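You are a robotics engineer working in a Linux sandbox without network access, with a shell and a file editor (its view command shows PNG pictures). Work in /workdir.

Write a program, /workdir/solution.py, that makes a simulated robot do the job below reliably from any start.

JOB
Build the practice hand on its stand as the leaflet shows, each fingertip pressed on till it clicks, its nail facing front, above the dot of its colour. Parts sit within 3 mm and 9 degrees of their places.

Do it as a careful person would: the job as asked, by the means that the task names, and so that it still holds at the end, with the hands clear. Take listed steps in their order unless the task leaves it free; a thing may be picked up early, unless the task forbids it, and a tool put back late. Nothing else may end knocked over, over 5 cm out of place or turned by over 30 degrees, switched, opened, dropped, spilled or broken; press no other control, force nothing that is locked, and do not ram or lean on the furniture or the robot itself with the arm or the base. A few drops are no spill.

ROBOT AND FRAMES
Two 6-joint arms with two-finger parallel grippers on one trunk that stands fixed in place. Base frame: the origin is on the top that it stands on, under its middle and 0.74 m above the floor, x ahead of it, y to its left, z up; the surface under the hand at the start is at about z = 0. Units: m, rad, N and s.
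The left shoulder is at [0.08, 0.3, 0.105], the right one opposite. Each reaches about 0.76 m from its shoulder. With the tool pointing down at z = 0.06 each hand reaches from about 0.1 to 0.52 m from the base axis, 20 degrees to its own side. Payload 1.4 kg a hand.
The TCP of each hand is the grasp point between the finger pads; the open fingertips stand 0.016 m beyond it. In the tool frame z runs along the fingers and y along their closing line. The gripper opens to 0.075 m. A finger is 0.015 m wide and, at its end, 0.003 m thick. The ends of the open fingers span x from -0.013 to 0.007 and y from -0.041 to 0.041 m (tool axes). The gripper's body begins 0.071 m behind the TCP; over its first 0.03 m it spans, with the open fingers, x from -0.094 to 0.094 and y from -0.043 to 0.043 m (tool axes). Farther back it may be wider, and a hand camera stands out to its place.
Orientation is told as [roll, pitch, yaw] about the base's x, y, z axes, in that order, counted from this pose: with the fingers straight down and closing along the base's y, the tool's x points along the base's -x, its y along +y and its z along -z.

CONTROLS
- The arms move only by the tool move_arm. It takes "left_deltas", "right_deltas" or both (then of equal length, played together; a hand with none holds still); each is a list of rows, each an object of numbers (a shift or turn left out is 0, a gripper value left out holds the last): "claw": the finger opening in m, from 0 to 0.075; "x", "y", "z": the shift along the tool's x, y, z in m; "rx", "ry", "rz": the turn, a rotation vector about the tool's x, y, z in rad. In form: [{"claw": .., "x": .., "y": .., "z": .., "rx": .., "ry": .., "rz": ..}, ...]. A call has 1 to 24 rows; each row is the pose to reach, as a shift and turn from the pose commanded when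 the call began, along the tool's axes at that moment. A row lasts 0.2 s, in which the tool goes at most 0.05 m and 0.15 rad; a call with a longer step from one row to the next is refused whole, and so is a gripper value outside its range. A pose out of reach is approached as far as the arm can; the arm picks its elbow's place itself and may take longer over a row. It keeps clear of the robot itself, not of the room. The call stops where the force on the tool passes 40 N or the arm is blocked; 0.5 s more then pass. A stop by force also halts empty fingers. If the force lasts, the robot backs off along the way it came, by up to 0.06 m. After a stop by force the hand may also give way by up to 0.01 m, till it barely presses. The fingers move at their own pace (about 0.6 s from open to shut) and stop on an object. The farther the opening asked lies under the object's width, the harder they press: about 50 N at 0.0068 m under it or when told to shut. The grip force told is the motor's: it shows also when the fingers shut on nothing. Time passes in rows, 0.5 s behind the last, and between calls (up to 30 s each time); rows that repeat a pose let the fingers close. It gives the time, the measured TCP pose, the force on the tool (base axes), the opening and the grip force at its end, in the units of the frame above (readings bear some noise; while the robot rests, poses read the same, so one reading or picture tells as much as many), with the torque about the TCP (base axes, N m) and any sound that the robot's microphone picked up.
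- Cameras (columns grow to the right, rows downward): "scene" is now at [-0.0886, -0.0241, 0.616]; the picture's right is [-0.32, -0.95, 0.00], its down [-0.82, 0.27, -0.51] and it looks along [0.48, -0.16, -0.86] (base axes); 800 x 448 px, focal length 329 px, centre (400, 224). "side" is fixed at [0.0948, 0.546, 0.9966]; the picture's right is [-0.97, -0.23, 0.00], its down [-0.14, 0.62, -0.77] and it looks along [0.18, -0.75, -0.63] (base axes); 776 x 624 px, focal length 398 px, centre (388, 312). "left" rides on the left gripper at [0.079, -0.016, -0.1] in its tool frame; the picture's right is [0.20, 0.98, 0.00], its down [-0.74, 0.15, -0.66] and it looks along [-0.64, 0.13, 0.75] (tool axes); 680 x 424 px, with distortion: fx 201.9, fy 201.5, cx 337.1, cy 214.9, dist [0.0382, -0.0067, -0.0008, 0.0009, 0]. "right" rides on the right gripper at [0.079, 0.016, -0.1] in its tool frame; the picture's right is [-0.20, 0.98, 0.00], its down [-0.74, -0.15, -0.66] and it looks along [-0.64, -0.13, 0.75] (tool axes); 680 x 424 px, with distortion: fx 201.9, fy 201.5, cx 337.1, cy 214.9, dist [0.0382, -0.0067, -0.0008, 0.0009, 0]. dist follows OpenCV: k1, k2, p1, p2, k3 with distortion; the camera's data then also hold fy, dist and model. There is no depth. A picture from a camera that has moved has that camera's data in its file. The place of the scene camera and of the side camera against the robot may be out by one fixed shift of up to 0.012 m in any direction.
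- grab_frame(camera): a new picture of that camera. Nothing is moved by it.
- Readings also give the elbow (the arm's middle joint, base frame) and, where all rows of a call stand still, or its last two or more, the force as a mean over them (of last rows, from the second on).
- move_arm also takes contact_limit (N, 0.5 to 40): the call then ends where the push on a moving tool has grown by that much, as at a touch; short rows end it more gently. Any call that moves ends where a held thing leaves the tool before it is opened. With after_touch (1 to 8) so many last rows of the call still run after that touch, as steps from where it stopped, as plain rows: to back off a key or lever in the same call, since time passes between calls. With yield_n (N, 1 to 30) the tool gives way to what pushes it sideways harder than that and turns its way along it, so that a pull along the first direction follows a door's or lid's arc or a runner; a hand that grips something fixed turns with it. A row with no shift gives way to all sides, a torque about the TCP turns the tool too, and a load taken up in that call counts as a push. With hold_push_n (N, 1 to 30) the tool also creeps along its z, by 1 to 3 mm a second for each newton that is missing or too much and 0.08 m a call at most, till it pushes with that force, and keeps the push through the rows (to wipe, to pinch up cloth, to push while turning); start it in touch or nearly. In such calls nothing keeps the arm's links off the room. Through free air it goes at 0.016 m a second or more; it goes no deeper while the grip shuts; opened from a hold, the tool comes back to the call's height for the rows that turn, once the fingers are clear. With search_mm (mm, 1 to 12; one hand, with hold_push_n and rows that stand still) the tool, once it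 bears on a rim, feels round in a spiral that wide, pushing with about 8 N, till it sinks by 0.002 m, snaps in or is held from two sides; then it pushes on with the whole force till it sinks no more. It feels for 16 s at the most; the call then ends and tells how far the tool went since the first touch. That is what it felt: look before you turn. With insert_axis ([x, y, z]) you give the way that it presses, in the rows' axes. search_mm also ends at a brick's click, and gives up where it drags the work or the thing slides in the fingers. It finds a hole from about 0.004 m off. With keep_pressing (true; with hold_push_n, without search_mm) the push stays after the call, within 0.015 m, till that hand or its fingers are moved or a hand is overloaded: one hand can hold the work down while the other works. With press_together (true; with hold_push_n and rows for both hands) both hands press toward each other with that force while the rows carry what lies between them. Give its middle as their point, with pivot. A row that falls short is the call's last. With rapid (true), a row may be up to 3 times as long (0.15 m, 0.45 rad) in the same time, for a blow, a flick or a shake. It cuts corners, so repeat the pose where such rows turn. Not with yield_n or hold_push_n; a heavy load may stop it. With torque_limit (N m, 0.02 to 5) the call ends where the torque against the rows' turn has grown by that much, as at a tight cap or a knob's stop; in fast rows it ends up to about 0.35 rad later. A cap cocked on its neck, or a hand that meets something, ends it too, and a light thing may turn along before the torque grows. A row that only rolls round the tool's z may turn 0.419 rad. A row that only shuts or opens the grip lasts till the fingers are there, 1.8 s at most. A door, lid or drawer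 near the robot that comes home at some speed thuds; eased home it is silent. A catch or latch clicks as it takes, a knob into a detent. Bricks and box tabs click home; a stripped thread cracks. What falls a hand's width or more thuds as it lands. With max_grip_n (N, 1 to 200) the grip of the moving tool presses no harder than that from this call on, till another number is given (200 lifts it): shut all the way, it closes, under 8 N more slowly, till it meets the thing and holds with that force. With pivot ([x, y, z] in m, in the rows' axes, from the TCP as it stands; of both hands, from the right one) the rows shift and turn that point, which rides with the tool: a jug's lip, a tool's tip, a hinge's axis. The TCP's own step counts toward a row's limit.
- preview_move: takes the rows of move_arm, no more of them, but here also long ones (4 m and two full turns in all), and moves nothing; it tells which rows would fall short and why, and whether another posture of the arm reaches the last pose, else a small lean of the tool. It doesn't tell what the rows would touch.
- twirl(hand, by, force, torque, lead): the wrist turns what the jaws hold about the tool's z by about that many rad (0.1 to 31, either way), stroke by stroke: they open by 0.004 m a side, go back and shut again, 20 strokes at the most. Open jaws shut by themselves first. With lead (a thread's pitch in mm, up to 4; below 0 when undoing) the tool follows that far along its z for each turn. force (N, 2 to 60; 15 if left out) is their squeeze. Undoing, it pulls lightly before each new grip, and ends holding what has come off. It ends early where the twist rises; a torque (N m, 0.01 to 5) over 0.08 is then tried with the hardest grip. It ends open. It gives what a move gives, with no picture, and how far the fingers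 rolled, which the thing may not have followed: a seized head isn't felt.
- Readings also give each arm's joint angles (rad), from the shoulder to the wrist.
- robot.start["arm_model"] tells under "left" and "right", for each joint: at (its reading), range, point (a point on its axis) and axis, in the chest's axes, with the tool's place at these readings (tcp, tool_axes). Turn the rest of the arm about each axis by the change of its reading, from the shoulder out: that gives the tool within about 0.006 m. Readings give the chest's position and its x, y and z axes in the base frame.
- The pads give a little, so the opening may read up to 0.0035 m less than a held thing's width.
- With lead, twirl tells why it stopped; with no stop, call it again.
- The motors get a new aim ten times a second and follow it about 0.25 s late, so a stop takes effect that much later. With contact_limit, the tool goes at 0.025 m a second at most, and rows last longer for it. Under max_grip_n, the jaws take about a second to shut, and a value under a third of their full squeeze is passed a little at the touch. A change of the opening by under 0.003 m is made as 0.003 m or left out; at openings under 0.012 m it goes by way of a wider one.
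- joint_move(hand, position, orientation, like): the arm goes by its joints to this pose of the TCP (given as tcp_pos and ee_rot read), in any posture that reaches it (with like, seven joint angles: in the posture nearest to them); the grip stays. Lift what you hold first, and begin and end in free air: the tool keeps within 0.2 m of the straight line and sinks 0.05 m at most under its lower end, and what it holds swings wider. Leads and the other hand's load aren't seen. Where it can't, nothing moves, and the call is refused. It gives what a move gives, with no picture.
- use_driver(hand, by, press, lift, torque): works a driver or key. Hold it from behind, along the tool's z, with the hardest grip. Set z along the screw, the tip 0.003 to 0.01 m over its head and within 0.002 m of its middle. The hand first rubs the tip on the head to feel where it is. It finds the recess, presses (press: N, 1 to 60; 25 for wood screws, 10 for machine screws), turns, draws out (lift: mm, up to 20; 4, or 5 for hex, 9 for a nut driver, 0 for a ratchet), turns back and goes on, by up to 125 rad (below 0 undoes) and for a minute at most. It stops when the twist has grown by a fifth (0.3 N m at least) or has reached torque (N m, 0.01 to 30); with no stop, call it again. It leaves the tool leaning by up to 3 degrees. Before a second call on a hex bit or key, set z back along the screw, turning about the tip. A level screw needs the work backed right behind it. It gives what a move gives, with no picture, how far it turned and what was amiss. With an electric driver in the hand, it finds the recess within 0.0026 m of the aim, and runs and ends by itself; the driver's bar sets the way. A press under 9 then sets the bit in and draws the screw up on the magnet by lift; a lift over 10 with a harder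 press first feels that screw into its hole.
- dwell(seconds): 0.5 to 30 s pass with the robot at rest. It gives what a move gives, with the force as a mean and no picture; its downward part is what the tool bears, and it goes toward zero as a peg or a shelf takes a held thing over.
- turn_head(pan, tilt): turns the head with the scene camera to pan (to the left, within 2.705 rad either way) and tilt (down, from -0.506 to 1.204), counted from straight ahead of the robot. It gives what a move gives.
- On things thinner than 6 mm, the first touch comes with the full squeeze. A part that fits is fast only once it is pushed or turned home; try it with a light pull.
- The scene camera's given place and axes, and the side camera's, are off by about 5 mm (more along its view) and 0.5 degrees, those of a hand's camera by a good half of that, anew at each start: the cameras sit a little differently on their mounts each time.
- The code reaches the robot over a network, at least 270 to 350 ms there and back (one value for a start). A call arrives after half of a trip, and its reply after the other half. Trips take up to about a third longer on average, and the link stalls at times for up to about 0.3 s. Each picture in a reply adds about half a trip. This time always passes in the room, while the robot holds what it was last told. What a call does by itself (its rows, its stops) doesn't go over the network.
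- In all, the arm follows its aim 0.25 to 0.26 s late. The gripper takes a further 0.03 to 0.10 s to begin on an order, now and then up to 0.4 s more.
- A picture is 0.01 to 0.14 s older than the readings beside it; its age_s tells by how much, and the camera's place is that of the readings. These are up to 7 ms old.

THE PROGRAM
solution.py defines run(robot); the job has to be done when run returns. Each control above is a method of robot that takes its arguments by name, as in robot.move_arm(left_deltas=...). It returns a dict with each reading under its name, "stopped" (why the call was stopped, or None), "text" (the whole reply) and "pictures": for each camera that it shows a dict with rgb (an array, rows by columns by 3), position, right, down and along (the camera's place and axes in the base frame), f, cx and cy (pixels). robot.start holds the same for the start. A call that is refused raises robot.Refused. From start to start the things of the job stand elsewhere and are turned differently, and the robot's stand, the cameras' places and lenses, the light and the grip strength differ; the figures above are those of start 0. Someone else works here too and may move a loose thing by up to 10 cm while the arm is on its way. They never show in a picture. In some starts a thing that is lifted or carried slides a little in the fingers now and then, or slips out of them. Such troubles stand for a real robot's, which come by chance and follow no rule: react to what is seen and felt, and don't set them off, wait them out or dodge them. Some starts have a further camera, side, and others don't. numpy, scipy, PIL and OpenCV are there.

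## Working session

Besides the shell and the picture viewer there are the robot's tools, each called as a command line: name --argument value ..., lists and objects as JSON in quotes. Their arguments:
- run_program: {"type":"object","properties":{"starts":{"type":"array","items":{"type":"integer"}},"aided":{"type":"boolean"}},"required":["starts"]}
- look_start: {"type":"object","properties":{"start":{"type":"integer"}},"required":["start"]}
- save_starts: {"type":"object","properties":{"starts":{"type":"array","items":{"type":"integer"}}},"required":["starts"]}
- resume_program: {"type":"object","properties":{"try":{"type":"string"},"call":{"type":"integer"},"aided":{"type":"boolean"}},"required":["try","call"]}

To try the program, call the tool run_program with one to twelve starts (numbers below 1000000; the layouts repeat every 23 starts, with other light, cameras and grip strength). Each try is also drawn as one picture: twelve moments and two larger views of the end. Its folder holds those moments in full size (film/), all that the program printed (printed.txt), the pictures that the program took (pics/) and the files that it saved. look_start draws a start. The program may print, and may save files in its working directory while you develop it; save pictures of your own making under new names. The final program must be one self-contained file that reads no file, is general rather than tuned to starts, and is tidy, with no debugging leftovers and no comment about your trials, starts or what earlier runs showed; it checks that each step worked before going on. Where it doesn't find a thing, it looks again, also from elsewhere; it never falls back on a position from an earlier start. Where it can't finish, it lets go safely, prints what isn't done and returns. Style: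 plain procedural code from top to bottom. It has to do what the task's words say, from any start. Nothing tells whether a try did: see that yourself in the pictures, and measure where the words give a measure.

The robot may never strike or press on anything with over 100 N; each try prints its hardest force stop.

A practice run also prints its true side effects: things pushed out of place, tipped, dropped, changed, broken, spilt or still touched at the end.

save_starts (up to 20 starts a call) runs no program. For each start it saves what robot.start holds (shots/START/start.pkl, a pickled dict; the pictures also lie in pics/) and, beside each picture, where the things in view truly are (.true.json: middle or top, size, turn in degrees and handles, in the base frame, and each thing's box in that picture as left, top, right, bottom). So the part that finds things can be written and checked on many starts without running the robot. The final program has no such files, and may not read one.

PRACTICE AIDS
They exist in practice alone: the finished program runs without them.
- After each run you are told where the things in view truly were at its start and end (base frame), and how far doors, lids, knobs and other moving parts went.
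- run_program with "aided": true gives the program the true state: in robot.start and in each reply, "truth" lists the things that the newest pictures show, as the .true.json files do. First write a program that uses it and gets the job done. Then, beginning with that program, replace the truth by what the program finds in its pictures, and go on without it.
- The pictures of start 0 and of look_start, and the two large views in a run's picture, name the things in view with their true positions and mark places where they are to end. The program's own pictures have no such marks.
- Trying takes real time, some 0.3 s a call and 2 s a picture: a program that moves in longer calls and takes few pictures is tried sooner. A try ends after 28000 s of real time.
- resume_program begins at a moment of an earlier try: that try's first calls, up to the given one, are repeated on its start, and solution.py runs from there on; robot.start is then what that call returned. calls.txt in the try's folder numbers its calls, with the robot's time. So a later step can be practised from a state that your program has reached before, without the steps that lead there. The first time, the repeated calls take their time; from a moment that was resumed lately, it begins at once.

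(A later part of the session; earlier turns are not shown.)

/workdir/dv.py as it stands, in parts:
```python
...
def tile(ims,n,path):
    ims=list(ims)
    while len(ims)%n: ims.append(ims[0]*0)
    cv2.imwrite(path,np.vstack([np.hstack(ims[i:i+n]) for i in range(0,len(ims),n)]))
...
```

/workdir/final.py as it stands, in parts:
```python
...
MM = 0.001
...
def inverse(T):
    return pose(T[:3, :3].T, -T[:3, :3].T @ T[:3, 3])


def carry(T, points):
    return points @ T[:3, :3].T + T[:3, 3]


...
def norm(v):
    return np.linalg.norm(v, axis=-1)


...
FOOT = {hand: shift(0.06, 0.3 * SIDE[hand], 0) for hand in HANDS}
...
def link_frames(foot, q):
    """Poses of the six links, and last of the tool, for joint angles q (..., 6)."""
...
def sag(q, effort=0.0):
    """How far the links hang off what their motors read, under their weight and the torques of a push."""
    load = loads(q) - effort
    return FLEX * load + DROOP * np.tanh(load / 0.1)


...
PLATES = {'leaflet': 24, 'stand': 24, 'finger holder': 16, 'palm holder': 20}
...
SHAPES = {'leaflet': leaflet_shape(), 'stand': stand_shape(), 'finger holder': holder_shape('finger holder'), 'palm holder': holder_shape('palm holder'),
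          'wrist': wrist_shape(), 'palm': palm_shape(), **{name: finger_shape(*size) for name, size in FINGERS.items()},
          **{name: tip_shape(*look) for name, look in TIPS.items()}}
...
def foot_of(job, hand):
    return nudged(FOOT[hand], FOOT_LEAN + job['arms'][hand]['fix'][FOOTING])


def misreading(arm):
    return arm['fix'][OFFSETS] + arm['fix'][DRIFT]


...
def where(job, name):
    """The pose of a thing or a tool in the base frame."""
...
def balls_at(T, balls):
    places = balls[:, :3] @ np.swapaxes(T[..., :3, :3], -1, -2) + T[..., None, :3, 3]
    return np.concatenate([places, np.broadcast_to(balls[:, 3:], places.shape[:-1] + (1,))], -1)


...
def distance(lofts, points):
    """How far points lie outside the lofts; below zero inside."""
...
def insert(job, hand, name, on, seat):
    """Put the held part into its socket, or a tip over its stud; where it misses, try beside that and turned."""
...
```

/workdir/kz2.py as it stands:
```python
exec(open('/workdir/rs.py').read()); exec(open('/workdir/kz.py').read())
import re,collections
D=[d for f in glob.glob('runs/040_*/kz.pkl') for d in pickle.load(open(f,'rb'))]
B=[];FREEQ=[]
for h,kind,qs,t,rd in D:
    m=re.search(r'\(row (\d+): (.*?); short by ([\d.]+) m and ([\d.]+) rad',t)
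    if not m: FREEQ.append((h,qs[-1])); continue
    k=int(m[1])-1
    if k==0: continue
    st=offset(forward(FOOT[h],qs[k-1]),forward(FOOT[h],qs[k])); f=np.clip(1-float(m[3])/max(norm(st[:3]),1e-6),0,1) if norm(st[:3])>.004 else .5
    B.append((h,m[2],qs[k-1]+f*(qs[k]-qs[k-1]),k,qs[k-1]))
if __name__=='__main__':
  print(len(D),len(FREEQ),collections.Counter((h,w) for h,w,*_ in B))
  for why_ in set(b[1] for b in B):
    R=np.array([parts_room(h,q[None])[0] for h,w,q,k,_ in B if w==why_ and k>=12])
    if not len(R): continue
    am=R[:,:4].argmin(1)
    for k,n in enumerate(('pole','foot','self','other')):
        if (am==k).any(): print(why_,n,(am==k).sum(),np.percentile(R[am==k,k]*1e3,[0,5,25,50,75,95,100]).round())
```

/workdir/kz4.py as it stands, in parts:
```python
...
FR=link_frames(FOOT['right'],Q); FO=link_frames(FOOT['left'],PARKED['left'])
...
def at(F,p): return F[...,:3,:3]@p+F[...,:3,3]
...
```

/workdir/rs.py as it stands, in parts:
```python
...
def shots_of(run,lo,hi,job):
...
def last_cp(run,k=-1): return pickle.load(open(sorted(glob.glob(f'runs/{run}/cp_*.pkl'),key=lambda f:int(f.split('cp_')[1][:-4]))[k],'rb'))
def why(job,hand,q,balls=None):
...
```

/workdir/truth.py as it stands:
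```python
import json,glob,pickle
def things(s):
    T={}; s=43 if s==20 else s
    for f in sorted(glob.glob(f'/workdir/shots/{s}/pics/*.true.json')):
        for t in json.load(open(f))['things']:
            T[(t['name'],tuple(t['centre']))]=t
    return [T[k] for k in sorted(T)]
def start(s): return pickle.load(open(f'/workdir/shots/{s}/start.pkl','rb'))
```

```bash
cd /workdir && cat src/j_plates.py; cat xl.py; cat t16.py
```

```text
# ---------------------------------------------------------------- maps of the table

def level_grid(middle, half, step, z):
    t = np.arange(-half, half + step / 2, step)
    return np.stack(np.broadcast_arrays(middle[0] + t, middle[1] + t[:, None], z), -1)


def add_known(job, view):
    """Note in a view how far the known things are at each pixel, and which colour they have there."""
    h, w = view['valid'].shape
    uv = np.stack(np.meshgrid(np.arange(0.5, w, 2), np.arange(0.5, h, 2)), -1)
    depth, colour, _ = cast_all(scene_in_camera(job, view['hand']), rays_at(view, uv.reshape(-1, 2)))
    depth, colour = (cv2.resize(x.reshape(uv.shape[:2]).astype(np.float32), (w, h), interpolation=cv2.INTER_NEAREST) for x in (depth.clip(0, 9), colour))
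    view.update(colour=colour, free=np.where(grown(colour == DARK, 6) | (view['valid'] < 3), np.float32(0), depth))


def grown(mask, by):
    return cv2.dilate(mask.astype(np.uint8), cv2.getStructuringElement(cv2.MORPH_ELLIPSE, (2 * by + 1,) * 2)) > 0


def seen_at(view, points, image):
    """The values of an image where points of the base frame show in a view; nan where they are hidden."""
    local = carry(inverse(view['camera']), points)
    uv = pixels(view, local).clip(-9, 9999)
    return np.where((sample(view['free'], uv) > local[..., 2] - 0.004) & (local[..., 2] > 0.02), sample(image, uv), np.float32('nan'))


def patch_mean(layer, step, x, y, a, b):
    """For each cell of a map, the mean over a patch of half sides a, b that lies at x, y from it."""
    x, y, a, b = (round(value / step) for value in (x, y, a, b))
    return cv2.warpAffine(cv2.blur(layer, (2 * a + 1, 2 * b + 1)), np.float32([[1, 0, -x], [0, 1, -y]]), layer.shape)


def best_places(grid, layers, pattern, angles, count):
    """Slide and turn a pattern over maps on a grid; gives its best places as (score, pose)."""
    n, step, scores = len(grid), grid[0, 1, 0] - grid[0, 0, 0], []
    for angle in angles:
        M = cv2.getRotationMatrix2D(((n - 1) / 2,) * 2, angle, 1)
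        score = pattern([cv2.warpAffine(layer, M, (n, n)) for layer in layers], step)
        scores.append(cv2.warpAffine(score, M, (n, n), flags=cv2.WARP_INVERSE_MAP | cv2.INTER_LINEAR))
    best, places = np.max(scores, 0), []
    for _ in range(count):
        at = np.unravel_index(best.argmax(), best.shape)
        places.append((best[at], pose(turn(EZ * DEG * angles[np.argmax([score[at] for score in scores])]), grid[at])))
        best[norm(grid - grid[at]) < 0.12] = -np.inf
    return places


# ---------------------------------------------------------------- finding the leaflet, the stand and the holders

def dots_pattern(layers, step):
    return np.mean([patch_mean(layer, step, x * MM, -36 * MM, 0.004, 0.004) for layer, (x, _, _) in zip(layers, SOCKETS.values())], 0)


def holder_pattern(layers, step):
    """Four straight edges that are darker on their inner side, and nothing but grey and skin between them."""
    light, shown, foreign = layers
    score = -1.5 * patch_mean(foreign, step, 0, 0, 0.09, 0.11)
    for axis, out, along in ((1, 0.105, 0.11), (0, 0.125, 0.09)):
        rise, askew = (np.roll(light, -1, k) - np.roll(light, 1, k) for k in (axis, 1 - axis))
        sure = np.roll(shown, -1, axis) * np.roll(shown, 1, axis) > 0.99
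        for side in (-1, 1):
            edge = np.where(sure, ramp(side * rise - 2 * abs(askew), 0.02, 0.1), np.float32(0.2))
            edge = cv2.dilate(edge, np.ones((1, 5) if axis else (5, 1), np.uint8))
            score += patch_mean(edge, step, *((side * out, 0, 0, along) if axis else (0, side * out, along, 0))) / 4
    return score


def sight_plates(job, view):
    """Places at which a view seems to show a holder or a row of dots, with the names that they could have."""
    add_known(job, view)
    grid = level_grid(view['camera'][:3, 3], 0.56, 0.004, PLATES['stand'] * MM)
    dots = [np.nan_to_num(seen_at(view, grid, view['like'][colour]), nan=0.1) for colour, _ in TIPS.values()]
    stands = best_places(grid, dots, dots_pattern, range(0, 360, 6), 2)
    grid = grid * [1, 1, 0.4]
    light = view['like'][WHITE] / 4
    foreign = np.max([ramp(light, -0.2, -0.1), ramp(light, -1.0, -1.2), ramp(view['depth'], 0.15, 0.25)], 0) * ~grown(view['like'][SKIN] > 0.3, 1)
    layers = [np.nan_to_num(seen_at(view, grid, image)) for image in (light, np.ones_like(light), foreign)]
    holders = best_places(grid, layers, holder_pattern, range(0, 180, 4), 3)
    sightings = [(score, T, HOLDERS) for score, T in holders]
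    for score, T in stands:
        drawn_palm = seen_at(view, carry(T, on_leaflet(np.linspace((-25, 43), (45, 43), 15) * MM)), view['like'][SKIN])
        sightings.append((score, T, ('stand', 'leaflet') if np.nan_to_num(drawn_palm).mean() > 0.3 else ('stand',)))
    return [dict(score=score, pose=T, names=names, local=carry(inverse(view['camera']), T[:3, 3])) for score, T, names in sightings if score > 0.4]


def agreed(sightings, name, taken):
    """The sightings of a plate that agree best on one place which is not taken yet."""
    sightings = [each for each in sightings if name in each['names'] and all(norm(each['pose'][:2, 3] - T[:2, 3]) > 0.11 for T in taken)]
    fold, groups = 2 if name in HOLDERS else 1, []
    for lead in sightings:
        offsets = [offset(lead['pose'], each['pose']) for each in sightings]
        groups.append([lead] + [each for each, d in zip(sightings, offsets) if each is not lead and norm(d[:2]) < 0.085 and np.cos(fold * d[5]) > np.cos(fold * 0.3)])
    return max(groups, key=lambda group: sum(each['score'] - 0.4 for each in group) + group[0]['score'], default=[])


def fit_all(job, shots, names=None):
    for view in revisit(job, shots):
        fit_view(job, view, names)


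def find_plates(job, shots, names):
    """Find these plates in the pictures, and set the arms' cameras right by them."""
    sightings = [dict(each, shot=k) for k, view in enumerate(revisit(job, shots)) for each in sight_plates(job, view)]
    found = []
    for name in names:
        group = agreed(sightings, name, [where(job, other) for other in known(job) if other in PLATES])
        if len(group) > (name != 'leaflet'):
            put(job, name, None, pose(group[0]['pose'][:3, :3], [*group[0]['pose'][:2, 3], PLATES[name] * MM]), doubt(40, 6, 0.05, 0.1))
            found += [dict(each, name=name) for each in group]
    for k, view in enumerate(revisit(job, shots)):
        for each in [each for each in found if each['shot'] == k]:
            T = inverse(camera_of(job, view['hand'])) @ where(job, each['name'])
            noise = 0.007 ** 2 * np.eye(3) + 0.01 * np.outer(each['local'], each['local'])
            correct(job, T[:3, :3] @ slopes_in_camera(job, view['hand'], each['name'])[:3], each['local'] - T[:3, 3], noise)
    fit_all(job, shots)


def tell_holders(job, shots):
    """The holders look alike, also when turned round: their sockets and the parts in them tell which is which."""
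    places = [where(job, name) @ shift(0, 0, -PLATES[name] * MM) for name in HOLDERS]
    tries = [(name, T @ spin(EZ, half) @ shift(0, 0, PLATES[name] * MM)) for name in HOLDERS for T in places for half in (0, np.pi)]
    counts = [0] * len(tries)
    for view in revisit(job, shots):
        gripper = scene_in_camera(job, view['hand'])[-3:]
        for k, (name, T) in enumerate(tries):
            T = inverse(view['camera']) @ T
            bare, parts = [(SHAPES[name], T)] + gripper, [(SHAPES[part], T @ S) for part, (on, S) in STORES.items() if on == name]
            counts[k] = counts[k] + np.array([backing(view, bare, 0)] + [backing(view, parts + bare, n) for n in range(len(parts))])
    merit = np.reshape([np.maximum(share_of(each) - 0.2, 0).sum() for each in counts], (2, 2, 2))
    swapped = int(merit[0, 1].max() + merit[1, 0].max() > merit[0, 0].max() + merit[1, 1].max())
    for k, name in enumerate(HOLDERS):
        put(job, name, None, tries[4 * k + 2 * (k ^ swapped) + merit[k, k ^ swapped].argmax()][1], doubt(4, 1, 0.05, 0.1))


def expected_place(job, name):
    """Where a part should be: what it rides on, its pose there and the spread of that."""
    if name not in job['placed']:
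        return *STORES[name], IN_SOCKET
    on, seat = SEATS[name]
    return (on, seat, IN_SOCKET) if name in job['done'] else (on, seat @ shift(0, 0, 0.004), doubt(0.5, 2, height=2))


def filling(view, placed, k):
    """At how many points only placed shape k would show its colours in a view, and at how many they do show."""
    shape, T = placed[k]
    points = carry(T, np.vstack([shape['centre'] + (shape['coloured'] - shape['centre']) * t for t in (0.3, 0.6, 0.9)]))
    uv = pixels(view, points)
    uv = uv[(points[:, 2] > 0.02) & in_picture(view, uv, 4)]
    _, colour, owner = cast_all(placed, rays_at(view, uv))
    telling = (owner == k) & (colour != STEEL) & (colour != cast_all(placed[:k] + placed[k + 1:], rays_at(view, uv))[1])
    shown = sum((sample(view['like'][c], uv[telling & (colour == c)]) > 0.3).sum() for c in np.unique(colour[telling]))
    return np.array([telling.sum(), shown]) * 100 / len(points)


def check_things(job, shots, names):
    """Forget those of these things that the pictures do not bear out."""
    fit_all(job, shots)
    order, counts = known(job), 0
    for view in revisit(job, shots):
        placed = scene_in_camera(job, view['hand'])
        counts = counts + np.array([(filling if name in job['placed'] else backing)(view, placed, order.index(name)) for name in names])
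    for name, (count, shown) in zip(names, counts):
        gone = shown + 4 < 0.3 * count if name in job['placed'] else shown < 0.25 * (count + 10)
        if gone or job['things'][name]['on'] not in (None, *known(job)):
            forget(job, name)
"experiment helpers: logging wrappers"
import sys; sys.path.insert(0,'/workdir')
exec(open('/workdir/dv.py').read())
import truth as TR
NV=[0]; CALLS=[0]; T0=time.process_time()
class Spy:
    def __init__(s,r): s.r=r; s.start=r.start; s.Refused=r.Refused; s.lastpic=None; s.truth=None
    def __getattr__(s,k):
        f=getattr(s.r,k)
        def g(**a):
            CALLS[0]+=1; r=f(**a)
            if k=='grab_frame': s.lastpic=r['pictures'][a['camera']]; s.truth=r.get('truth')
            else:
                extra=[l for l in r['text'].split('\n') if l and not l.startswith(('left_','right_','chest','clock','head','right joints allow','left joints allow','stops so far'))]
                if extra or r['stopped']: print('   ! call',CALLS[0],k,r['stopped'],extra)
            return r
        return g
def state(job): return deepcopy({k:v for k,v in job.items() if k not in('robot','reading')})
def mm(v): return ' '.join('%.1f'%(x*1e3) for x in v)
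def short(n): return n[:3]+n[5:6].strip()
def jpg(p): return dict(p,rgb=cv2.imencode('.png',p['rgb'])[1])
def terr(job,name):
    "error of a held part against the truth, relative to a plate in view"
    T=job['robot'].truth or []
    for ref in('stand','finger holder','palm holder'):
        r=[t for t in T if TN.get(t['name'])==ref]; c=[t for t in T if TN.get(t['name'])==name or TN.get(t['name'])=='finger' and name in('ring finger','index finger')]
        if r and c:
            P=where(job,ref); H=SHAPES[name]['hull']; mid=(H.min(0)+H.max(0))/2; est=carry(inverse(P)@where(job,name),mid)
            if norm(est[:2])>.17: continue
            Q=pose(turn(EZ*r[0]['yaw']*DEG),[*r[0]['centre'][:2],PLATES[ref]*MM]); t=min(c,key=lambda t:norm(carry(inverse(Q),np.array(t['centre']))-est))
            R=(inverse(P)@where(job,name))[:3,:3]; yaw=(np.arctan2(R[1,0],R[0,0])/DEG-(t['yaw']-r[0]['yaw'])+90)%180-90
            return ' ERR %s tilt %.0f/%d yaw %.0f'%(mm(est-carry(inverse(Q),np.array(t['centre']))),np.arccos(R[2,2])/DEG,t['tilt'],yaw)
    return ''
_look=look
def look(job,hand,names=None,tries=1,tag=''):
    before={n:inverse(camera_of(job,hand))@where(job,n) for n in known(job)}; pre=state(job)
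    v=_look(job,hand,names,tries); NV[0]+=1; os.makedirs('views',exist_ok=True)
    held=job['arms'][hand]['holds']; f=sys._getframe(1)
    tag=tag or (f.f_back.f_code.co_name+'?' if f.f_code.co_name in('make_sure','check_hold') else f.f_code.co_name)
    print('  look',NV[0],tag,' '.join('%s %.0f'%(short(n),100*x['support']) for n,x in v['lines'].items() if len(x['uv'])>25),'' if held is None else '| '+mm(offset(before[held],inverse(v['camera'])@where(job,held)))+terr(job,held))
    cv2.imwrite('views/%03d.jpg'%NV[0],draw(v,v['lines'],3,(200,70,280,220),'%d %s'%(NV[0],tag)))
    pickle.dump(dict(pic=jpg(job['robot'].lastpic),state=state(job),pre=pre,hand=hand,tag=tag),open('views/%03d.pkl'%NV[0],'wb'))
    return v
def checkpoint(job,name,**more):
    pickle.dump((state(job),more),open(f'cp_{name}.pkl','wb')); 
def resume(robot,path):
    job,more=pickle.load(open(path,'rb')); job['robot']=Spy(robot); note(job,robot.start if 'right_tcp_pos' in robot.start else robot.dwell(seconds=.5)); return job,more
def desc(G): return 't%.0f p%.0f'%(np.degrees(np.arctan2((-G[2,0]),-G[2,2])),np.degrees(np.arctan2(-G[0,1],G[1,1])))
def pdesc(p): return 'SEAT' if p['final'] else str(p['on'])[:1]+('sock' if p['socket'] else 'up' if p['seat'][2,2]>.9 else 'lie')
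def F(job,h):
    r=job['reading']; return np.array(r.get(h+'_mean force',r[h+'_wrist_force']))
def FT(job,h): return 'F '+' '.join('%.0f'%x for x in F(job,h))+' gap %.1f'%(job['arms'][h]['gap']*1e3)
def start_of(robot): return int(os.getcwd().split('start')[-1])
def wrap(name,after):
    f=globals()[name]
    def g(*a,**k):
        c=CALLS[0]; r=f(*a,**k); after(r,CALLS[0]-c,*a,**k); return r
    g.__name__=name; globals()[name]=g
def cpu(): return 'cpu %.0f call %d'%(time.process_time()-T0,CALLS[0])
wrap('trim',lambda r,c,job,h,rid,goal,*a,**k:print('    trim',c,mm(offset(goal,where(job,h)@rid))))
wrap('land',lambda r,c,job,h,n,on,S,depth,play,aside=np.zeros(3):print('   land',mm(aside[:2]),':',mm(misfit(job,n,on,S)-np.eye(6)[2]*depth),FT(job,h)))
wrap('push',lambda r,c,job,h,n,on,S,st:print('   push','wiggle %g'%st[0][2] if len(st)>8 else '%.1f %gN'%(st[-1][0]*1e3,st[-1][1]),':',mm(r),FT(job,h)))
wrap('let_go',lambda r,c,job,h,n,pl:print('RESULT',n,pdesc(pl),n in job['done'],mm(offset(SEATS[n][1] if pl['final'] else pl['seat'],job['things'][n]['pose'])),cpu()))
wrap('plan_moves',lambda P,c,job,n:print('PLAN',n,' > '.join(h[0].upper()+' '+desc(g['tool'])+' '+pdesc(p) for h,g,p in P)+' %.1f'%P[0][2]['total'] if P else 'NONE',cpu()))
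wrap('identify',lambda n,c,job,spot,shots:print('IDENT',n,spot['middle'],len(shots),'' if n is None else 'tilt %.0f'%(np.arccos(where(job,n)[2,2])/DEG),cpu()))
wrap('search_near',lambda r,c,job,v,n,fr,sp:print('   search',n,r))
wrap('check_things',lambda r,c,job,shots,n:print('CHECK missing',missing(job),cpu()))
wrap('grasp',lambda r,c,job,h,n,g:print('   grasped',FT(job,h),'of %.1f'%(g['width']*1e3)))
def attempt(step,*d):
    try: step(*d)
    except Exception as e:
        import traceback; tb=traceback.extract_tb(e.__traceback__)
        print('TROUBLE',repr(e),'>'.join('%s:%d'%(f.name,f.lineno) for f in tb if f.name not in('g','attempt','require')),cpu()); NT[0]+=1
        if NT[0]>MAXT or 'robot' in type(e).__module__.lower() and 'Refused' not in repr(e): raise SystemExit
        return False
    return True
NT=[0]; MAXT=5
_new_job=new_job
def new_job(robot): return _new_job(Spy(robot))
_mp=move_part
def move_part(job,hand,name,grip,place):
    checkpoint(job,'%d'%CALLS[0],move=(hand,name,grip,place)); _mp(job,hand,name,grip,place)
_ov=overview
def overview(job):
    checkpoint(job,'%d'%CALLS[0]); sh=_ov(job); pickle.dump((state(job),[dict(s,picture=jpg(s['picture'])) for s in sh]),open('survey%d.pkl'%job['surveys'],'wb')); return sh
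_press=press
def press(job,hand,name):
    on,S=SEATS[name]; a=misfit(job,name,on,S); fork=dict(job,**deepcopy({k:job[k] for k in('arms','things','cov','random')})); shake(fork,on); look(fork,hand,tag='engaged'); print('   engaged',mm(a),'seen',mm(misfit(fork,name,on,S)))
    _press(job,hand,name)
def logged(main):
    def run(robot):
        out=sys.stdout; sys.stdout=open('log.txt','w',buffering=1)
        try: main(robot)
        except SystemExit: pass
        except Exception:
            import traceback; traceback.print_exc(file=sys.stdout)
        print('END',cpu()); sys.stdout=out
    return run
exec(open('/workdir/rp.py').read())
ORDER=['wrist','palm','thumb','little finger','ring finger','index finger','long finger','red tip','blue tip','teal tip','pink tip','yellow tip']
def stand_at(job,h,q): job['arms'][h].update(read=q-misreading(job['arms'][h]),sag=0*q,way=0*q)
def desc(G): return 't%.0f p%.0f'%(np.degrees(np.arctan2((-G[2,0]),-G[2,2])),np.degrees(np.arctan2(-G[0,1],G[1,1])))
def pdesc(p): return 'SEAT' if p['final'] else str(p['on'])[:1]+('sock' if p['socket'] else 'up' if p['seat'][2,2]>.9 else 'lie')
def loaded(s):
    job,shots=pickle.load(open(f'st/{s}b.pkl','rb')); TP=true_poses(TR.things(s))
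    job.update(tried=[],placed=set(),done=set())
    for h in HANDS: stand_at(job,h,PARKED[h]); job['arms'][h].setdefault('refused',[])
    for n in STORES:
        if job['things'][n]['pose'] is None and n in TP: put(job,n,None,where(job,'stand')@inverse(TP['stand'])@TP[n],doubt(1,1))
    return job
if __name__=='__main__':
  for s in eval(sys.argv[1]):
    job=loaded(s); out=[]; t00=time.time()
    for n in ORDER:
        t0=time.time(); P=plan_moves(job,n)
        if len(P)!=1 or P[0][2]['total']>3: out.append('   %s%s: '%(n,' (loose %.0f)'%(np.arccos(where(job,n)[2,2])/DEG) if job['things'][n]['on'] is None else '')+(' > '.join(h[0].upper()+' '+desc(g['tool'])+' '+pdesc(p) for h,g,p in P)+' %.1f'%P[0][2]['total'] if P else 'NONE')+' %.0fs'%(time.time()-t0))
        put(job,n,*SEATS[n],IN_SOCKET)
    print(s,'%.0fs'%(time.time()-t00)); print('\n'.join(out),flush=True)
```

```bash
cd /workdir && export OMP_NUM_THREADS=1 OPENBLAS_NUM_THREADS=1 && cat > kz7.py <<'EOF'
exec(open('/workdir/kz4.py').read())
P0=dict(tip=(1,13,9,3),heel=(-52,26,-47,3),rail=(-75,25,-66,16),front=(-7,26,-62,14),m1=(-66,-97,23),m2=(-41,-183,23),cam=(88,20,-112,6),arm=(-16,3,-134,6),l3=(-78,77,19),l3b=(-15,74,19),
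        foot=(5,74,40,44),k0=(8,-8,56),k1=(0,20,0,280,42),k2=(-51,24,-70,220,60),elb=(10,2,48),base=(0,30,53),pole=(25,24,-183,533,35))
keys=list(P0); x0=np.concatenate([P0[k] for k in keys]).astype(float)
def un(x):
    P={};i=0
    for k in keys: P[k]=x[i:i+len(P0[k])]; i+=len(P0[k])
    return P
def model(P):
    half=np.vstack([np.linspace(P['tip'],P['heel'],4),np.linspace(P['rail'],P['front'],3),[(P['tip']+P['front'])/2]])
    m=lambda v:(v[0],0,v[1],v[2])
    tool=np.vstack([half,half*[1,-1,1,1],np.linspace(m(P['m1']),m(P['m2']),4),np.linspace(P['arm'],P['cam'],4)])*MM
    l3=np.linspace(m(P['l3']),m(P['l3b']),3)*MM
    f=P['foot']; c=lambda v:(v[0],0,v[1],v[2],0,v[3],v[4]); s=lambda v:(v[0],0,v[1],v[0],0,v[1],v[2])
    return tool,l3,dict(foot=[(f[0],-f[1],f[2],f[0],f[1],f[2],f[3])],pole=[s(P['base']),c(P['pole'])],k0=[s(P['k0'])],k1=[c(P['k1'])],k2=[c(P['k2']),s(P['elb'])])
def cd(balls,F,c):
    c=np.array(c)*MM; a,b=at(F,c[:3]),at(F,c[3:6]); a,b=a[...,None,:],b[...,None,:]
    t=np.clip(((balls[...,:3]-a)*(b-a)).sum(-1)/(((b-a)**2).sum(-1)+1e-12),0,1)
    return (norm(balls[...,:3]-a-t[...,None]*(b-a))-balls[...,3]-c[6]).min(-1)
def allv(x,rows):
    tool,l3,Z=model(un(x)); T=balls_at(FR[6][rows],tool); A=np.concatenate([T,balls_at(FR[3][rows],l3)],1); out={}
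    for n,(Bl,F,k) in dict(foot=(T,FOOT['right'],'foot'),pole=(A,np.eye(4),'pole'),s0=(T,FR[0][rows],'k0'),s1=(T,FR[1][rows],'k1'),ofoot=(A,FOOT['left'],'foot'),o0=(A,FO[0],'k0'),o1=(A,FO[1],'k1'),o2=(A,FO[2],'k2')).items():
        for j,c in enumerate(Z[k]): out[n+'_%d'%j]=cd(Bl,F,c)
    fa=np.array(Z['k2'][0])*MM; fb=balls_at(FR[2][rows],np.linspace(np.r_[fa[:3],fa[6]],np.r_[fa[3:6],fa[6]],6))
    for j,c in enumerate(Z['k2']): out['fa%d'%j]=cd(fb,FO[2],c)+.03
    return out
x=x0.copy()
for it in range(2):
    V=np.array(list(allv(x,slice(None)).values())).min(0); rows=np.flatnonzero((L<2)|(V<.012))
    def f(x):
        m=np.min(list(allv(x,rows).values()),0); return np.r_[np.where(L[rows]==2,np.minimum(m+.003,0),m)*1e3,.15*(x-x0)]
    x=least_squares(f,x,loss='soft_l1',f_scale=3,max_nfev=14).x
    O=allv(x,slice(None)); V=np.array(list(O.values())); r=V.min(0)*1e3
    print('boundary',np.percentile(r[L<2],[0,1,5,25,50,75,95,99,100]).round(1),'free',np.percentile(r[L==2],[0,1,5,10]).round(1))
print({k:v.round().astype(int).tolist() for k,v in un(x).items()})
for j,k in enumerate(O):
    s=(L<2)&(V.argmin(0)==j)
    if s.any(): print(k,s.sum(),r[s].mean().round(1),r[s].std().round(1),r[s].max().round())
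pickle.dump(x,open('kz7.pkl','wb'))
EOF
time timeout 570 python3 kz7.py
```

```text
[ 786  622 2540]
boundary [-39.1 -23.9  -9.6  -2.4   0.3   2.9   8.4  12.7  19.1] free [-19.1  -8.3  -3.2  -0.4]
boundary [-38.7 -23.8  -9.7  -2.4   0.3   2.8   8.6  12.9  22.5] free [-19.3  -7.4  -2.7  -0.1]
{'tip': [0, 12, 10, 5], 'heel': [-57, 36, -35, -7], 'rail': [-76, 23, -64, 19], 'front': [-5, 28, -65, 13], 'm1': [-75, -96, 15], 'm2': [-45, -180, 30], 'cam': [85, 19, -111, 12], 'arm': [-18, -5, -126, -2], 'l3': [-71, 70, 31], 'l3b': [-15, 74, 19], 'foot': [4, 74, 39, 42], 'k0': [10, -3, 59], 'k1': [11, 19, -11, 279, 40], 'k2': [-41, 15, -133, 178, 79], 'elb': [40, -10, 54], 'base': [3, 28, 55], 'pole': [20, 22, -185, 532, 35]}
foot_0 371 -0.2 3.9 12.0
pole_0 48 0.0 2.6 5.0
pole_1 50 0.8 3.9 10.0
s0_0 225 0.0 2.7 9.0
s1_0 38 1.2 2.7 8.0
ofoot_0 54 0.9 2.9 7.0
o0_0 51 0.7 3.6 7.0
o1_0 55 -0.0 2.4 10.0
o2_0 433 -0.7 9.3 22.0
o2_1 83 0.5 4.0 14.0
real	0m54.959s
user	0m52.274s
sys	0m2.086s
```

```bash
cd /workdir && export OMP_NUM_THREADS=1 OPENBLAS_NUM_THREADS=1 && head -30 runs/038_start12/log.txt | cut -c1-330; sed -n 36,60p runs/038_start12/calls.txt | tr '\n' ';'; ls runs/038_start12 runs/038_start12/pics | head -70; cat rp.py dv.py | head -80
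```

```text
CHECK missing ['thumb'] cpu 14 call 38
   ! call 46 move_arm None ['the right forearm leant on something, up to 15 N']
   ! call 48 move_arm None ['the right forearm leant on something, up to 15 N']
IDENT thumb [ 0.052 -0.167  0.027] 4 tilt 0 cpu 27 call 51
PLAN wrist R t35 p180 SEAT 0.7 cpu 32 call 56
  look 1 grasp? palh 84 wri 87 pal 72 
  look 2 grasp? palh 83 wri 75 pal 58 
    trim 2 -0.3 0.6 2.4 17.6 -2.4 -8.7
  look 3 grasp palh 97 wri 69 pal 44 
    trim 3 1.5 -0.6 -1.2 18.4 8.2 -6.9
  look 4 grasp palh 88 wri 69 pal 53 | 0.1 0.2 0.3 -5.1 4.6 5.6 ERR 0.0 0.2 0.4 tilt 1/0 yaw -1
   grasped F -2 0 -0 gap 37.9 of 37.5
  look 5 lift? palh 75 wri 61 pal 21 | 0.2 -0.0 0.3 1.8 3.6 -1.3 ERR 3.1 0.7 1.7 tilt 0/1 yaw -1
  look 6 carry_over? sta 93 palh 95 wri 57 pal 70 | 0.3 -0.1 0.2 -1.1 -0.0 -2.5 ERR 0.2 -0.6 0.2 tilt 0/1 yaw -1
  look 7 carry_over? sta 93 palh 94 wri 56 pal 70 | 0.1 -0.0 0.1 0.4 1.8 -0.1 ERR 0.1 -0.5 0.3 tilt 0/1 yaw -1
  look 8 land sta 93 palh 95 wri 53 pal 77 | 0.1 -0.0 0.0 -0.5 1.1 0.0 ERR -0.4 0.3 -0.1 tilt 0/1 yaw -1
    trim 4 -0.7 0.3 -1.3 10.1 20.1 -1.9
  look 9 land sta 91 palh 92 wri 54 pal 68 | 0.1 -0.0 0.1 0.3 0.8 1.1 ERR -0.7 -0.3 0.6 tilt 0/1 yaw -1
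    trim 1 -0.5 -0.0 0.0 8.4 15.9 -0.8
   land -0.0 0.0 : -0.8 -0.0 -1.4 9.2 17.4 -0.5 F -2 -0 -1 gap 37.9
  look 10 land sta 91 palh 92 wri 56 pal 70 | 0.2 -0.1 0.0 -2.3 -1.5 -0.7 ERR -0.7 -0.1 -0.5 tilt 1/2 yaw -1
    trim 1 0.3 -0.5 0.8 10.0 18.4 -8.8
  look 11 land sta 91 palh 96 wri 55 pal 72 | 0.0 0.0 0.0 0.2 0.8 0.3 ERR -0.3 0.4 0.5 tilt 0/1 yaw -0
    trim 0 0.5 -0.3 1.8 9.4 14.7 -8.6
   land -0.0 0.0 : 0.1 -0.4 -1.0 11.3 19.1 -9.9 F -3 -0 -0 gap 37.9
  look 12 land sta 90 palh 94 wri 59 pal 71 | -0.0 -0.0 0.1 -1.7 2.6 -1.3 ERR -0.2 0.6 -0.3 tilt 0/1 yaw -1
    trim 4 0.3 -1.0 1.0 4.4 10.4 3.2
  look 13 land sta 88 palh 95 wri 56 pal 70 | 0.1 0.0 -0.0 0.7 -2.0 0.8 ERR -0.6 0.3 0.4 tilt 0/1 yaw -1
    trim 0 0.2 -0.0 1.7 5.3 10.6 5.7
   land 1.3 0.6 : 1.2 0.5 0.3 7.7 15.2 5.0 F -2 1 0 gap 37.9
36 92.2 s grab_frame;37 98.0 s move_arm;38 99.2 s move_arm;39 127.1 s move_arm;40 132.7 s move_arm;41 135.3 s move_arm;42 135.6 s grab_frame;43 141.9 s move_arm;44 144.5 s move_arm;45 144.8 s grab_frame;46 149.2 s move_arm;47 149.5 s grab_frame;48 155.6 s move_arm;49 161.2 s move_arm;50 163.0 s move_arm;51 163.3 s grab_frame;52 173.7 s move_arm;53 175.4 s move_arm;54 175.7 s grab_frame;55 177.2 s dwell;56 177.5 s grab_frame;57 188.0 s move_arm;58 193.6 s move_arm;59 197.9 s move_arm;60 198.2 s grab_frame;runs/038_start12:
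calls.txt
cp_117.pkl
cp_148.pkl
cp_182.pkl
cp_192.pkl
cp_243.pkl
cp_252.pkl
cp_307.pkl
cp_316.pkl
cp_370.pkl
cp_381.pkl
cp_435.pkl
cp_56.pkl
cp_6.pkl
film
film.png
log.txt
pics
printed.txt
solution.py
survey1.pkl
survey2.pkl
survey3.pkl
survey4.pkl
survey5.pkl
views

runs/038_start12/pics:
000_left.json
000_left.png
000_right.json
000_right.png
000_scene.json
000_scene.png
000_side.json
000_side.png
012_left.json
012_left.png
014_left.json
014_left.png
017_left.json
017_left.png
019_left.json
019_left.png
024_left.json
024_left.png
026_left.json
026_left.png
033_right.json
033_right.png
035_right.json
035_right.png
038_right.json
038_right.png
040_right.json
040_right.png
045_right.json
045_right.png
047_right.json
047_right.png
056_right.json
056_right.png
060_right.json
060_right.png
062_right.json
062_right.png
067_right.json
067_right.png
071_right.json
"replay of the saved surveys"
import sys; sys.path.insert(0,'/workdir')
exec(open('/workdir/dv.py').read())
import truth as TR
RUN={s:f'/workdir/runs/{23 if s<3 else 24 if s<13 else 26:03d}_start{43 if s==20 else s}' for s in range(23)}
class Replay:
    Refused=Exception
    def __init__(r,s): r.raw=pickle.load(open(RUN[s]+'/survey.pkl','rb')); r.start=r.raw[0]['reading']
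    def grab_frame(r,camera): return dict(pictures={camera:r.now['pic']})
    def dwell(r,seconds): return r.now['reading']
    def at(r,job,k): r.now=r.raw[k]; job['arms'][r.now['hand']]['way']=r.now['way']; note(job,r.now['reading']); return r.now['hand']
"dev loader: execs src pieces + drawing helpers"
import glob,pickle,sys,time,json,os
for _f in sorted(glob.glob('/workdir/src/*.py')): exec(compile(open(_f).read(),_f,'exec'))
np.set_printoptions(precision=3,suppress=True,linewidth=220)
def draw(view,lines,z=2,crop=None,txt=None):
    im=(np.clip(view['rgb'][:,:,::-1]*.85,0,1)**.8*255).astype(np.uint8)
    x0=y0=0
    if crop is not None:
        x0,y0,w,h=[int(c) for c in crop]; x0=int(np.clip(x0,0,im.shape[1]-w)); y0=int(np.clip(y0,0,im.shape[0]-h)); im=im[y0:y0+h,x0:x0+w]
    im=cv2.resize(im,None,fx=z,fy=z,interpolation=cv2.INTER_CUBIC)
    for l in (lines.values() if isinstance(lines,dict) else lines):
        for i,uv in enumerate(l['uv']):
            c=(0,220,0) if 'weight' not in l or l['weight'][i]>.2 else (0,0,255)
            p=((uv-[x0,y0]+0.5)*z-0.5)
            if z>=2.5: cv2.circle(im,(int(p[0]*16),int(p[1]*16)),12,c,-1,cv2.LINE_AA,4)
            else: cv2.circle(im,(int(round(p[0])),int(round(p[1]))),0,c,-1)
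    if txt is not None: cv2.putText(im,str(txt),(5,20),0,0.55,(0,0,255),2)
    return im
def tile(ims,n,path):
    ims=list(ims)
    while len(ims)%n: ims.append(ims[0]*0)
    cv2.imwrite(path,np.vstack([np.hstack(ims[i:i+n]) for i in range(0,len(ims),n)]))
TN={'hand stand':'stand','practice little finger':'little finger','practice finger':'finger','practice long finger':'long finger','practice thumb':'thumb','wrist piece':'wrist','palm piece':'palm','finger holder':'finger holder','palm holder':'palm holder',**{c+' fingertip':c+' tip' for c in('red','pink','yellow','teal','blue')}}
def true_poses(things):
    "upright things only are right"
    out={}
    for t in things:
        n=TN.get(t['name'])
        if 'leaflet' in t['name']: out['leaflet']=pose(turn(EZ*t['yaw']*DEG),[*t['centre'][:2],.024])@shift(.123,-.0444,0)
        if n is None: continue
        c=np.array(t['centre']); R=turn(EZ*t['yaw']*DEG)
        z=PLATES[n]*MM if n in PLATES else t['foot_top_z'][0]+(0 if n in TIPS else .016 if n=='wrist' else .02 if n=='palm' else .014)
        T=pose(R,[c[0],c[1],z])
        if n=='palm': T=T@shift(-0.0126,0,0)
        if n=='finger': out.setdefault('_f',[]).append(T)
        elif t['tilt']<12: out[n]=T
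    if 'finger holder' in out:
        for T in out.get('_f',[]): out['index finger' if (inverse(out['finger holder'])@T)[0,3]>0 else 'ring finger']=T
    out.pop('_f',0)
    return out
def seed_truth(job,things,spread=1.):
    TP=true_poses(things)
    for n in PLATES:
        if n in TP: put(job,n,None,TP[n],doubt(spread,spread/2,0.05,0.1))
    for n,T in TP.items():
        if n in PLATES: continue
        on,S=STORES[n]
        if on not in TP: continue
        if norm((TP[on]@S)[:3,3]-T[:3,3])<.004: put(job,n,on,S,doubt(.4,1.5,.7,.2))
        else: put(job,n,None,T,doubt(1.5,3,5 if n=='wrist' else 1,1))
```

```bash
cd /workdir && export OMP_NUM_THREADS=1 OPENBLAS_NUM_THREADS=1 && cat > t33.py <<'EOF'
exec(open('/workdir/rs.py').read())
job=last_cp('038_start12',0)[0]; job=pickle.load(open('runs/038_start12/cp_56.pkl','rb'))[0]
sh=shots_of('038_start12',40,58,job)
for s in sh:
    q=s['stance']['read']; Fm=link_frames(FOOT[s['hand']],q); print(s['hand'],q,'elbow',Fm[2][:3,3],'wrist',Fm[3][:3,3],Fm[4][:3,3],'tcp',Fm[6][:3,3]); print('   ',why(job,s['hand'],q+misreading(job['arms'][s['hand']])))
print({n:where(job,n)[:3,3] for n in PLATES})
tile([cv2.resize(s['picture']['rgb'][:,:,::-1],None,fx=.9,fy=.9) for s in sh[:4]],2,'v/a.png')
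EOF
python3 t33.py
```

```text
right [ 2.317 -0.     2.231  1.397  0.14  -0.955] elbow [ 0.046 -0.285  0.369] wrist [-0.11  -0.116  0.266] [-0.087 -0.141  0.201] tcp [ 0.023 -0.173  0.071]
    (np.float64(26.8), array([ 2.33, -0.  ,  2.24,  1.31,  0.09, -0.93]), {'finger holder/grip': 9.0})
right [ 1.361 -0.648  2.315  1.423 -0.385 -1.577] elbow [ 0.031 -0.436  0.315] wrist [ 0.083 -0.192  0.352] [ 0.084 -0.188  0.278] tcp [ 0.064 -0.175  0.107]
    (np.float64(22.2), array([ 1.37, -0.65,  2.33,  1.33, -0.43, -1.55]), {})
right [ 1.43  -0.809  2.292  1.336  0.067 -0.62 ] elbow [ 0.036 -0.469  0.287] wrist [ 0.07  -0.233  0.369] [ 0.073 -0.21   0.298] tcp [ 0.112 -0.197  0.131]
    (np.float64(24.6), array([ 1.44, -0.81,  2.3 ,  1.25,  0.02, -0.59]), {})
right [ 2.266 -0.438  2.288  1.302  0.593  0.887] elbow [ 0.119 -0.371  0.344] wrist [-0.043 -0.177  0.334] [-0.042 -0.178  0.26 ] tcp [ 0.026 -0.159  0.104]
    (np.float64(23.6), array([ 2.28, -0.44,  2.3 ,  1.21,  0.55,  0.92]), {})
right [ 2.477 -0.179  2.273  1.353  0.279 -0.816] elbow [ 0.081 -0.317  0.365] wrist [-0.109 -0.167  0.294] [-0.092 -0.181  0.224] tcp [ 0.014 -0.166  0.089]
    (np.float64(28.9), array([ 2.49, -0.18,  2.28,  1.26,  0.23, -0.79]), {})
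right [ 2.477 -0.179  2.273  1.353  0.278 -0.816] elbow [ 0.081 -0.317  0.365] wrist [-0.109 -0.167  0.294] [-0.092 -0.181  0.224] tcp [ 0.014 -0.167  0.089]
    (np.float64(28.8), array([ 2.49, -0.18,  2.28,  1.26,  0.23, -0.79]), {})
{'leaflet': array([ 0.255, -0.446,  0.024]), 'stand': array([ 0.422, -0.241,  0.024]), 'finger holder': array([ 0.165, -0.088,  0.016]), 'palm holder': array([ 0.624, -0.443,  0.02 ])}
```

View /workdir/runs/038_start12/film.png

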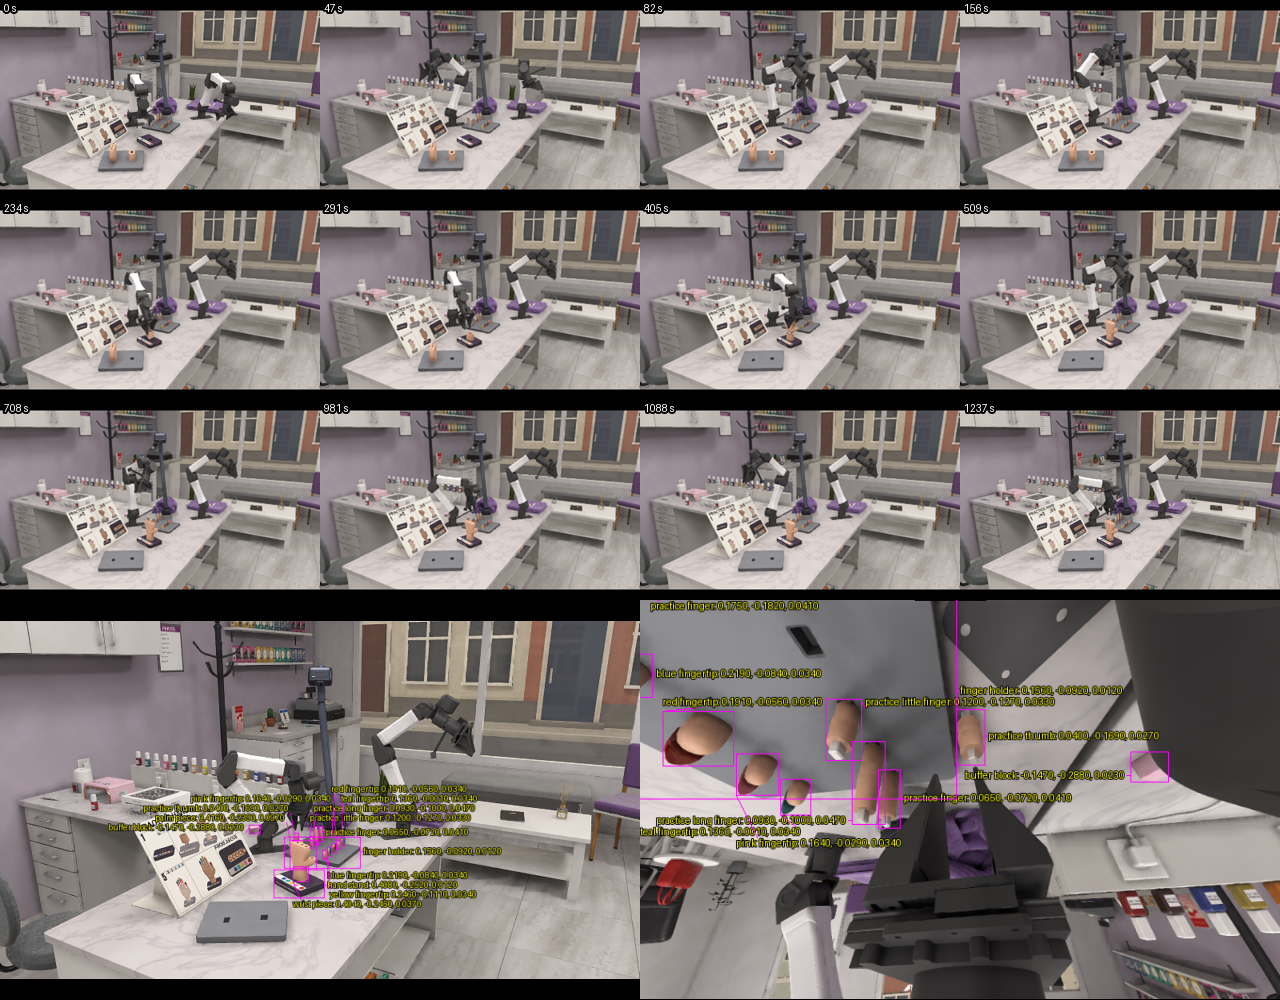

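```bash
cd /workdir && export OMP_NUM_THREADS=1 OPENBLAS_NUM_THREADS=1 && cat > t33.py <<'EOF'
exec(open('/workdir/rs.py').read())
job=pickle.load(open('runs/038_start12/cp_56.pkl','rb'))[0]
sh=shots_of('038_start12',40,58,job)
Lf=where(job,'leaflet'); print(Lf); print(carry(Lf,np.array([(-333,90,241),(87,90,241),(-333,-53,-24),(87,-53,-24),(-333,141,-24),(87,141,-24)])*MM))
for s in sh[1:4]:
    q=s['stance']['read']; Fm=link_frames(FOOT[s['hand']],q)
    print(q,'elbow in leaflet',carry(inverse(Lf),Fm[2][:3,3]),distance(SHAPES['leaflet']['lofts'],carry(inverse(Lf),Fm[2][:3,3])[None]))
    T=Fm[6]; 
    for n,p in (('cam',(88,17,-113)),('rail',(-86,0,-79)),('tip',(0,0,16)),('motor',(-44,0,-185))): print('   ',n,'in upper arm',carry(inverse(Fm[1])@T,np.array(p)*MM),'in forearm',carry(inverse(Fm[2])@T,np.array(p)*MM))
EOF
python3 t33.py; grep -h "leant" runs/0[3-4]*/log.txt | sed 's/call [0-9]*//' | sort | uniq -c | sort -rn | head; grep -l "leant" runs/0[3-4]*/log.txt; python3 - <<'EOF'
import sys; sys.path.insert(0,'/workdir')
import truth as TR
for t in TR.things(12): print(t['name'],t['centre'],t.get('size'),t.get('yaw'))
EOF
```

```text
[[-0.76  -0.65   0.     0.255]
 [ 0.65  -0.76  -0.    -0.446]
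 [ 0.    -0.     1.     0.024]
 [ 0.     0.     0.     1.   ]]
[[ 0.45  -0.731  0.265]
 [ 0.131 -0.458  0.265]
 [ 0.543 -0.622 -0.   ]
 [ 0.224 -0.349  0.   ]
 [ 0.417 -0.77  -0.   ]
 [ 0.098 -0.497 -0.   ]]
[ 1.361 -0.648  2.315  1.423 -0.385 -1.577] elbow in leaflet [0.177 0.139 0.291] [0.113]
    cam in upper arm [ 0.11  -0.102  0.008] in forearm [ 0.114 -0.102  0.255]
    rail in upper arm [0.142 0.072 0.027] in forearm [0.078 0.072 0.265]
    tip in upper arm [ 0.075  0.028 -0.073] in forearm [0.197 0.028 0.284]
    motor in upper arm [ 0.189 -0.007  0.095] in forearm [-0.004 -0.007  0.253]
[ 1.43  -0.809  2.292  1.336  0.067 -0.62 ] elbow in leaflet [0.152 0.16  0.263] [0.096]
    cam in upper arm [ 0.062 -0.066  0.093] in forearm [ 0.087 -0.066  0.16 ]
    rail in upper arm [ 0.178  0.018 -0.013] in forearm [0.09  0.018 0.316]
    tip in upper arm [ 0.073 -0.038 -0.061] in forearm [ 0.196 -0.038  0.269]
    motor in upper arm [0.198 0.001 0.098] in forearm [-0.006  0.001  0.258]
[ 2.266 -0.438  2.288  1.302  0.593  0.887] elbow in leaflet [0.153 0.031 0.32 ] [0.117]
    cam in upper arm [0.082 0.064 0.015] in forearm [0.134 0.064 0.226]
    rail in upper arm [ 0.193 -0.076  0.021] in forearm [ 0.057 -0.076  0.305]
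    tip in upper arm [ 0.093 -0.074 -0.06 ] in forearm [ 0.183 -0.074  0.283]
    motor in upper arm [0.199 0.01  0.095] in forearm [-0.004  0.01   0.261]
      2    !  move_arm None ['the right forearm leant on something, up to 15 N']
runs/038_start12/log.txt
blue fingertip [0.219, -0.084, 0.034] [0.015, 0.015, 0.036] 135.0
finger holder [0.156, -0.092, 0.012] [0.2, 0.24, 0.023] 135.0
hand stand [0.408, -0.252, 0.012] [0.15, 0.11, 0.024] 24.0
palm holder [0.604, -0.46, 0.01] [0.2, 0.24, 0.02] 165.0
palm piece [0.591, -0.508, 0.055] [0.116, 0.034, 0.102] 165.0
pink fingertip [0.164, -0.029, 0.034] [0.016, 0.016, 0.036] 135.0
practice finger [0.065, -0.072, 0.041] [0.018, 0.017, 0.073] 135.0
practice finger [0.175, -0.182, 0.041] [0.018, 0.017, 0.073] 135.0
practice hand leaflet [0.299, -0.567, 0.133] [0.42, 0.193, 0.265] 138.0
practice little finger [0.12, -0.127, 0.033] [0.016, 0.015, 0.057] 135.0
practice long finger [0.093, -0.1, 0.047] [0.018, 0.017, 0.085] 135.0
practice thumb [0.04, -0.169, 0.027] [0.021, 0.02, 0.053] -23.0
red fingertip [0.191, -0.056, 0.034] [0.019, 0.019, 0.036] 135.0
teal fingertip [0.136, -0.001, 0.034] [0.016, 0.016, 0.036] 135.0
wrist piece [0.618, -0.407, 0.033] [0.06, 0.041, 0.058] 165.0
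yellow fingertip [0.246, -0.111, 0.034] [0.016, 0.016, 0.036] 135.0
```

```bash
cd /workdir && export OMP_NUM_THREADS=1 OPENBLAS_NUM_THREADS=1 && cat > t33.py <<'EOF'
exec(open('/workdir/rs.py').read())
job=pickle.load(open('runs/038_start12/cp_56.pkl','rb'))[0]
sh=shots_of('038_start12',40,58,job)
Lf=where(job,'leaflet'); print(job['arms']['right']['fix'][:12],np.sqrt(np.diag(job['cov']))[job['things']['leaflet']['at']])
for s in sh[1:4]:
    q=s['stance']['read']; Fm=link_frames(foot_of(job,'right'),q+misreading(job['arms']['right'])+sag(q))
    c=carry(Lf,np.array((87,90,241))*MM)
    print(distance(SHAPES['leaflet']['lofts'],carry(inverse(Lf),Fm[2][:3,3])[None]),'corner in forearm',carry(inverse(Fm[2]),c), 'true',carry(inverse(link_frames(FOOT['right'],q)[2]),np.array([.112,-.461,.265])))
EOF
python3 t33.py; python3 - <<'EOF'
import cv2,glob
f=sorted(glob.glob('/workdir/runs/038_start12/film/*')); print(f)
EOF
```

```text
[ 0.009 -0.001  0.012 -0.091 -0.048  0.029 -0.007 -0.002  0.005 -0.002  0.005  0.   ] [0.002 0.002 0.    0.001 0.001 0.009]
[0.118] corner in forearm [ 0.055 -0.105  0.007] true [ 0.051 -0.084 -0.002]
[0.101] corner in forearm [ 0.028 -0.096  0.024] true [ 0.024 -0.074  0.017]
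[0.121] corner in forearm [ 0.103  0.044 -0.049] true [ 0.094  0.063 -0.041]
['/workdir/runs/038_start12/film/00_0s.png', '/workdir/runs/038_start12/film/01_47s.png', '/workdir/runs/038_start12/film/02_82s.png', '/workdir/runs/038_start12/film/03_156s.png', '/workdir/runs/038_start12/film/04_234s.png', '/workdir/runs/038_start12/film/05_291s.png', '/workdir/runs/038_start12/film/06_405s.png', '/workdir/runs/038_start12/film/07_509s.png', '/workdir/runs/038_start12/film/08_708s.png', '/workdir/runs/038_start12/film/09_981s.png', '/workdir/runs/038_start12/film/10_1088s.png', '/workdir/runs/038_start12/film/11_1237s.png']
```

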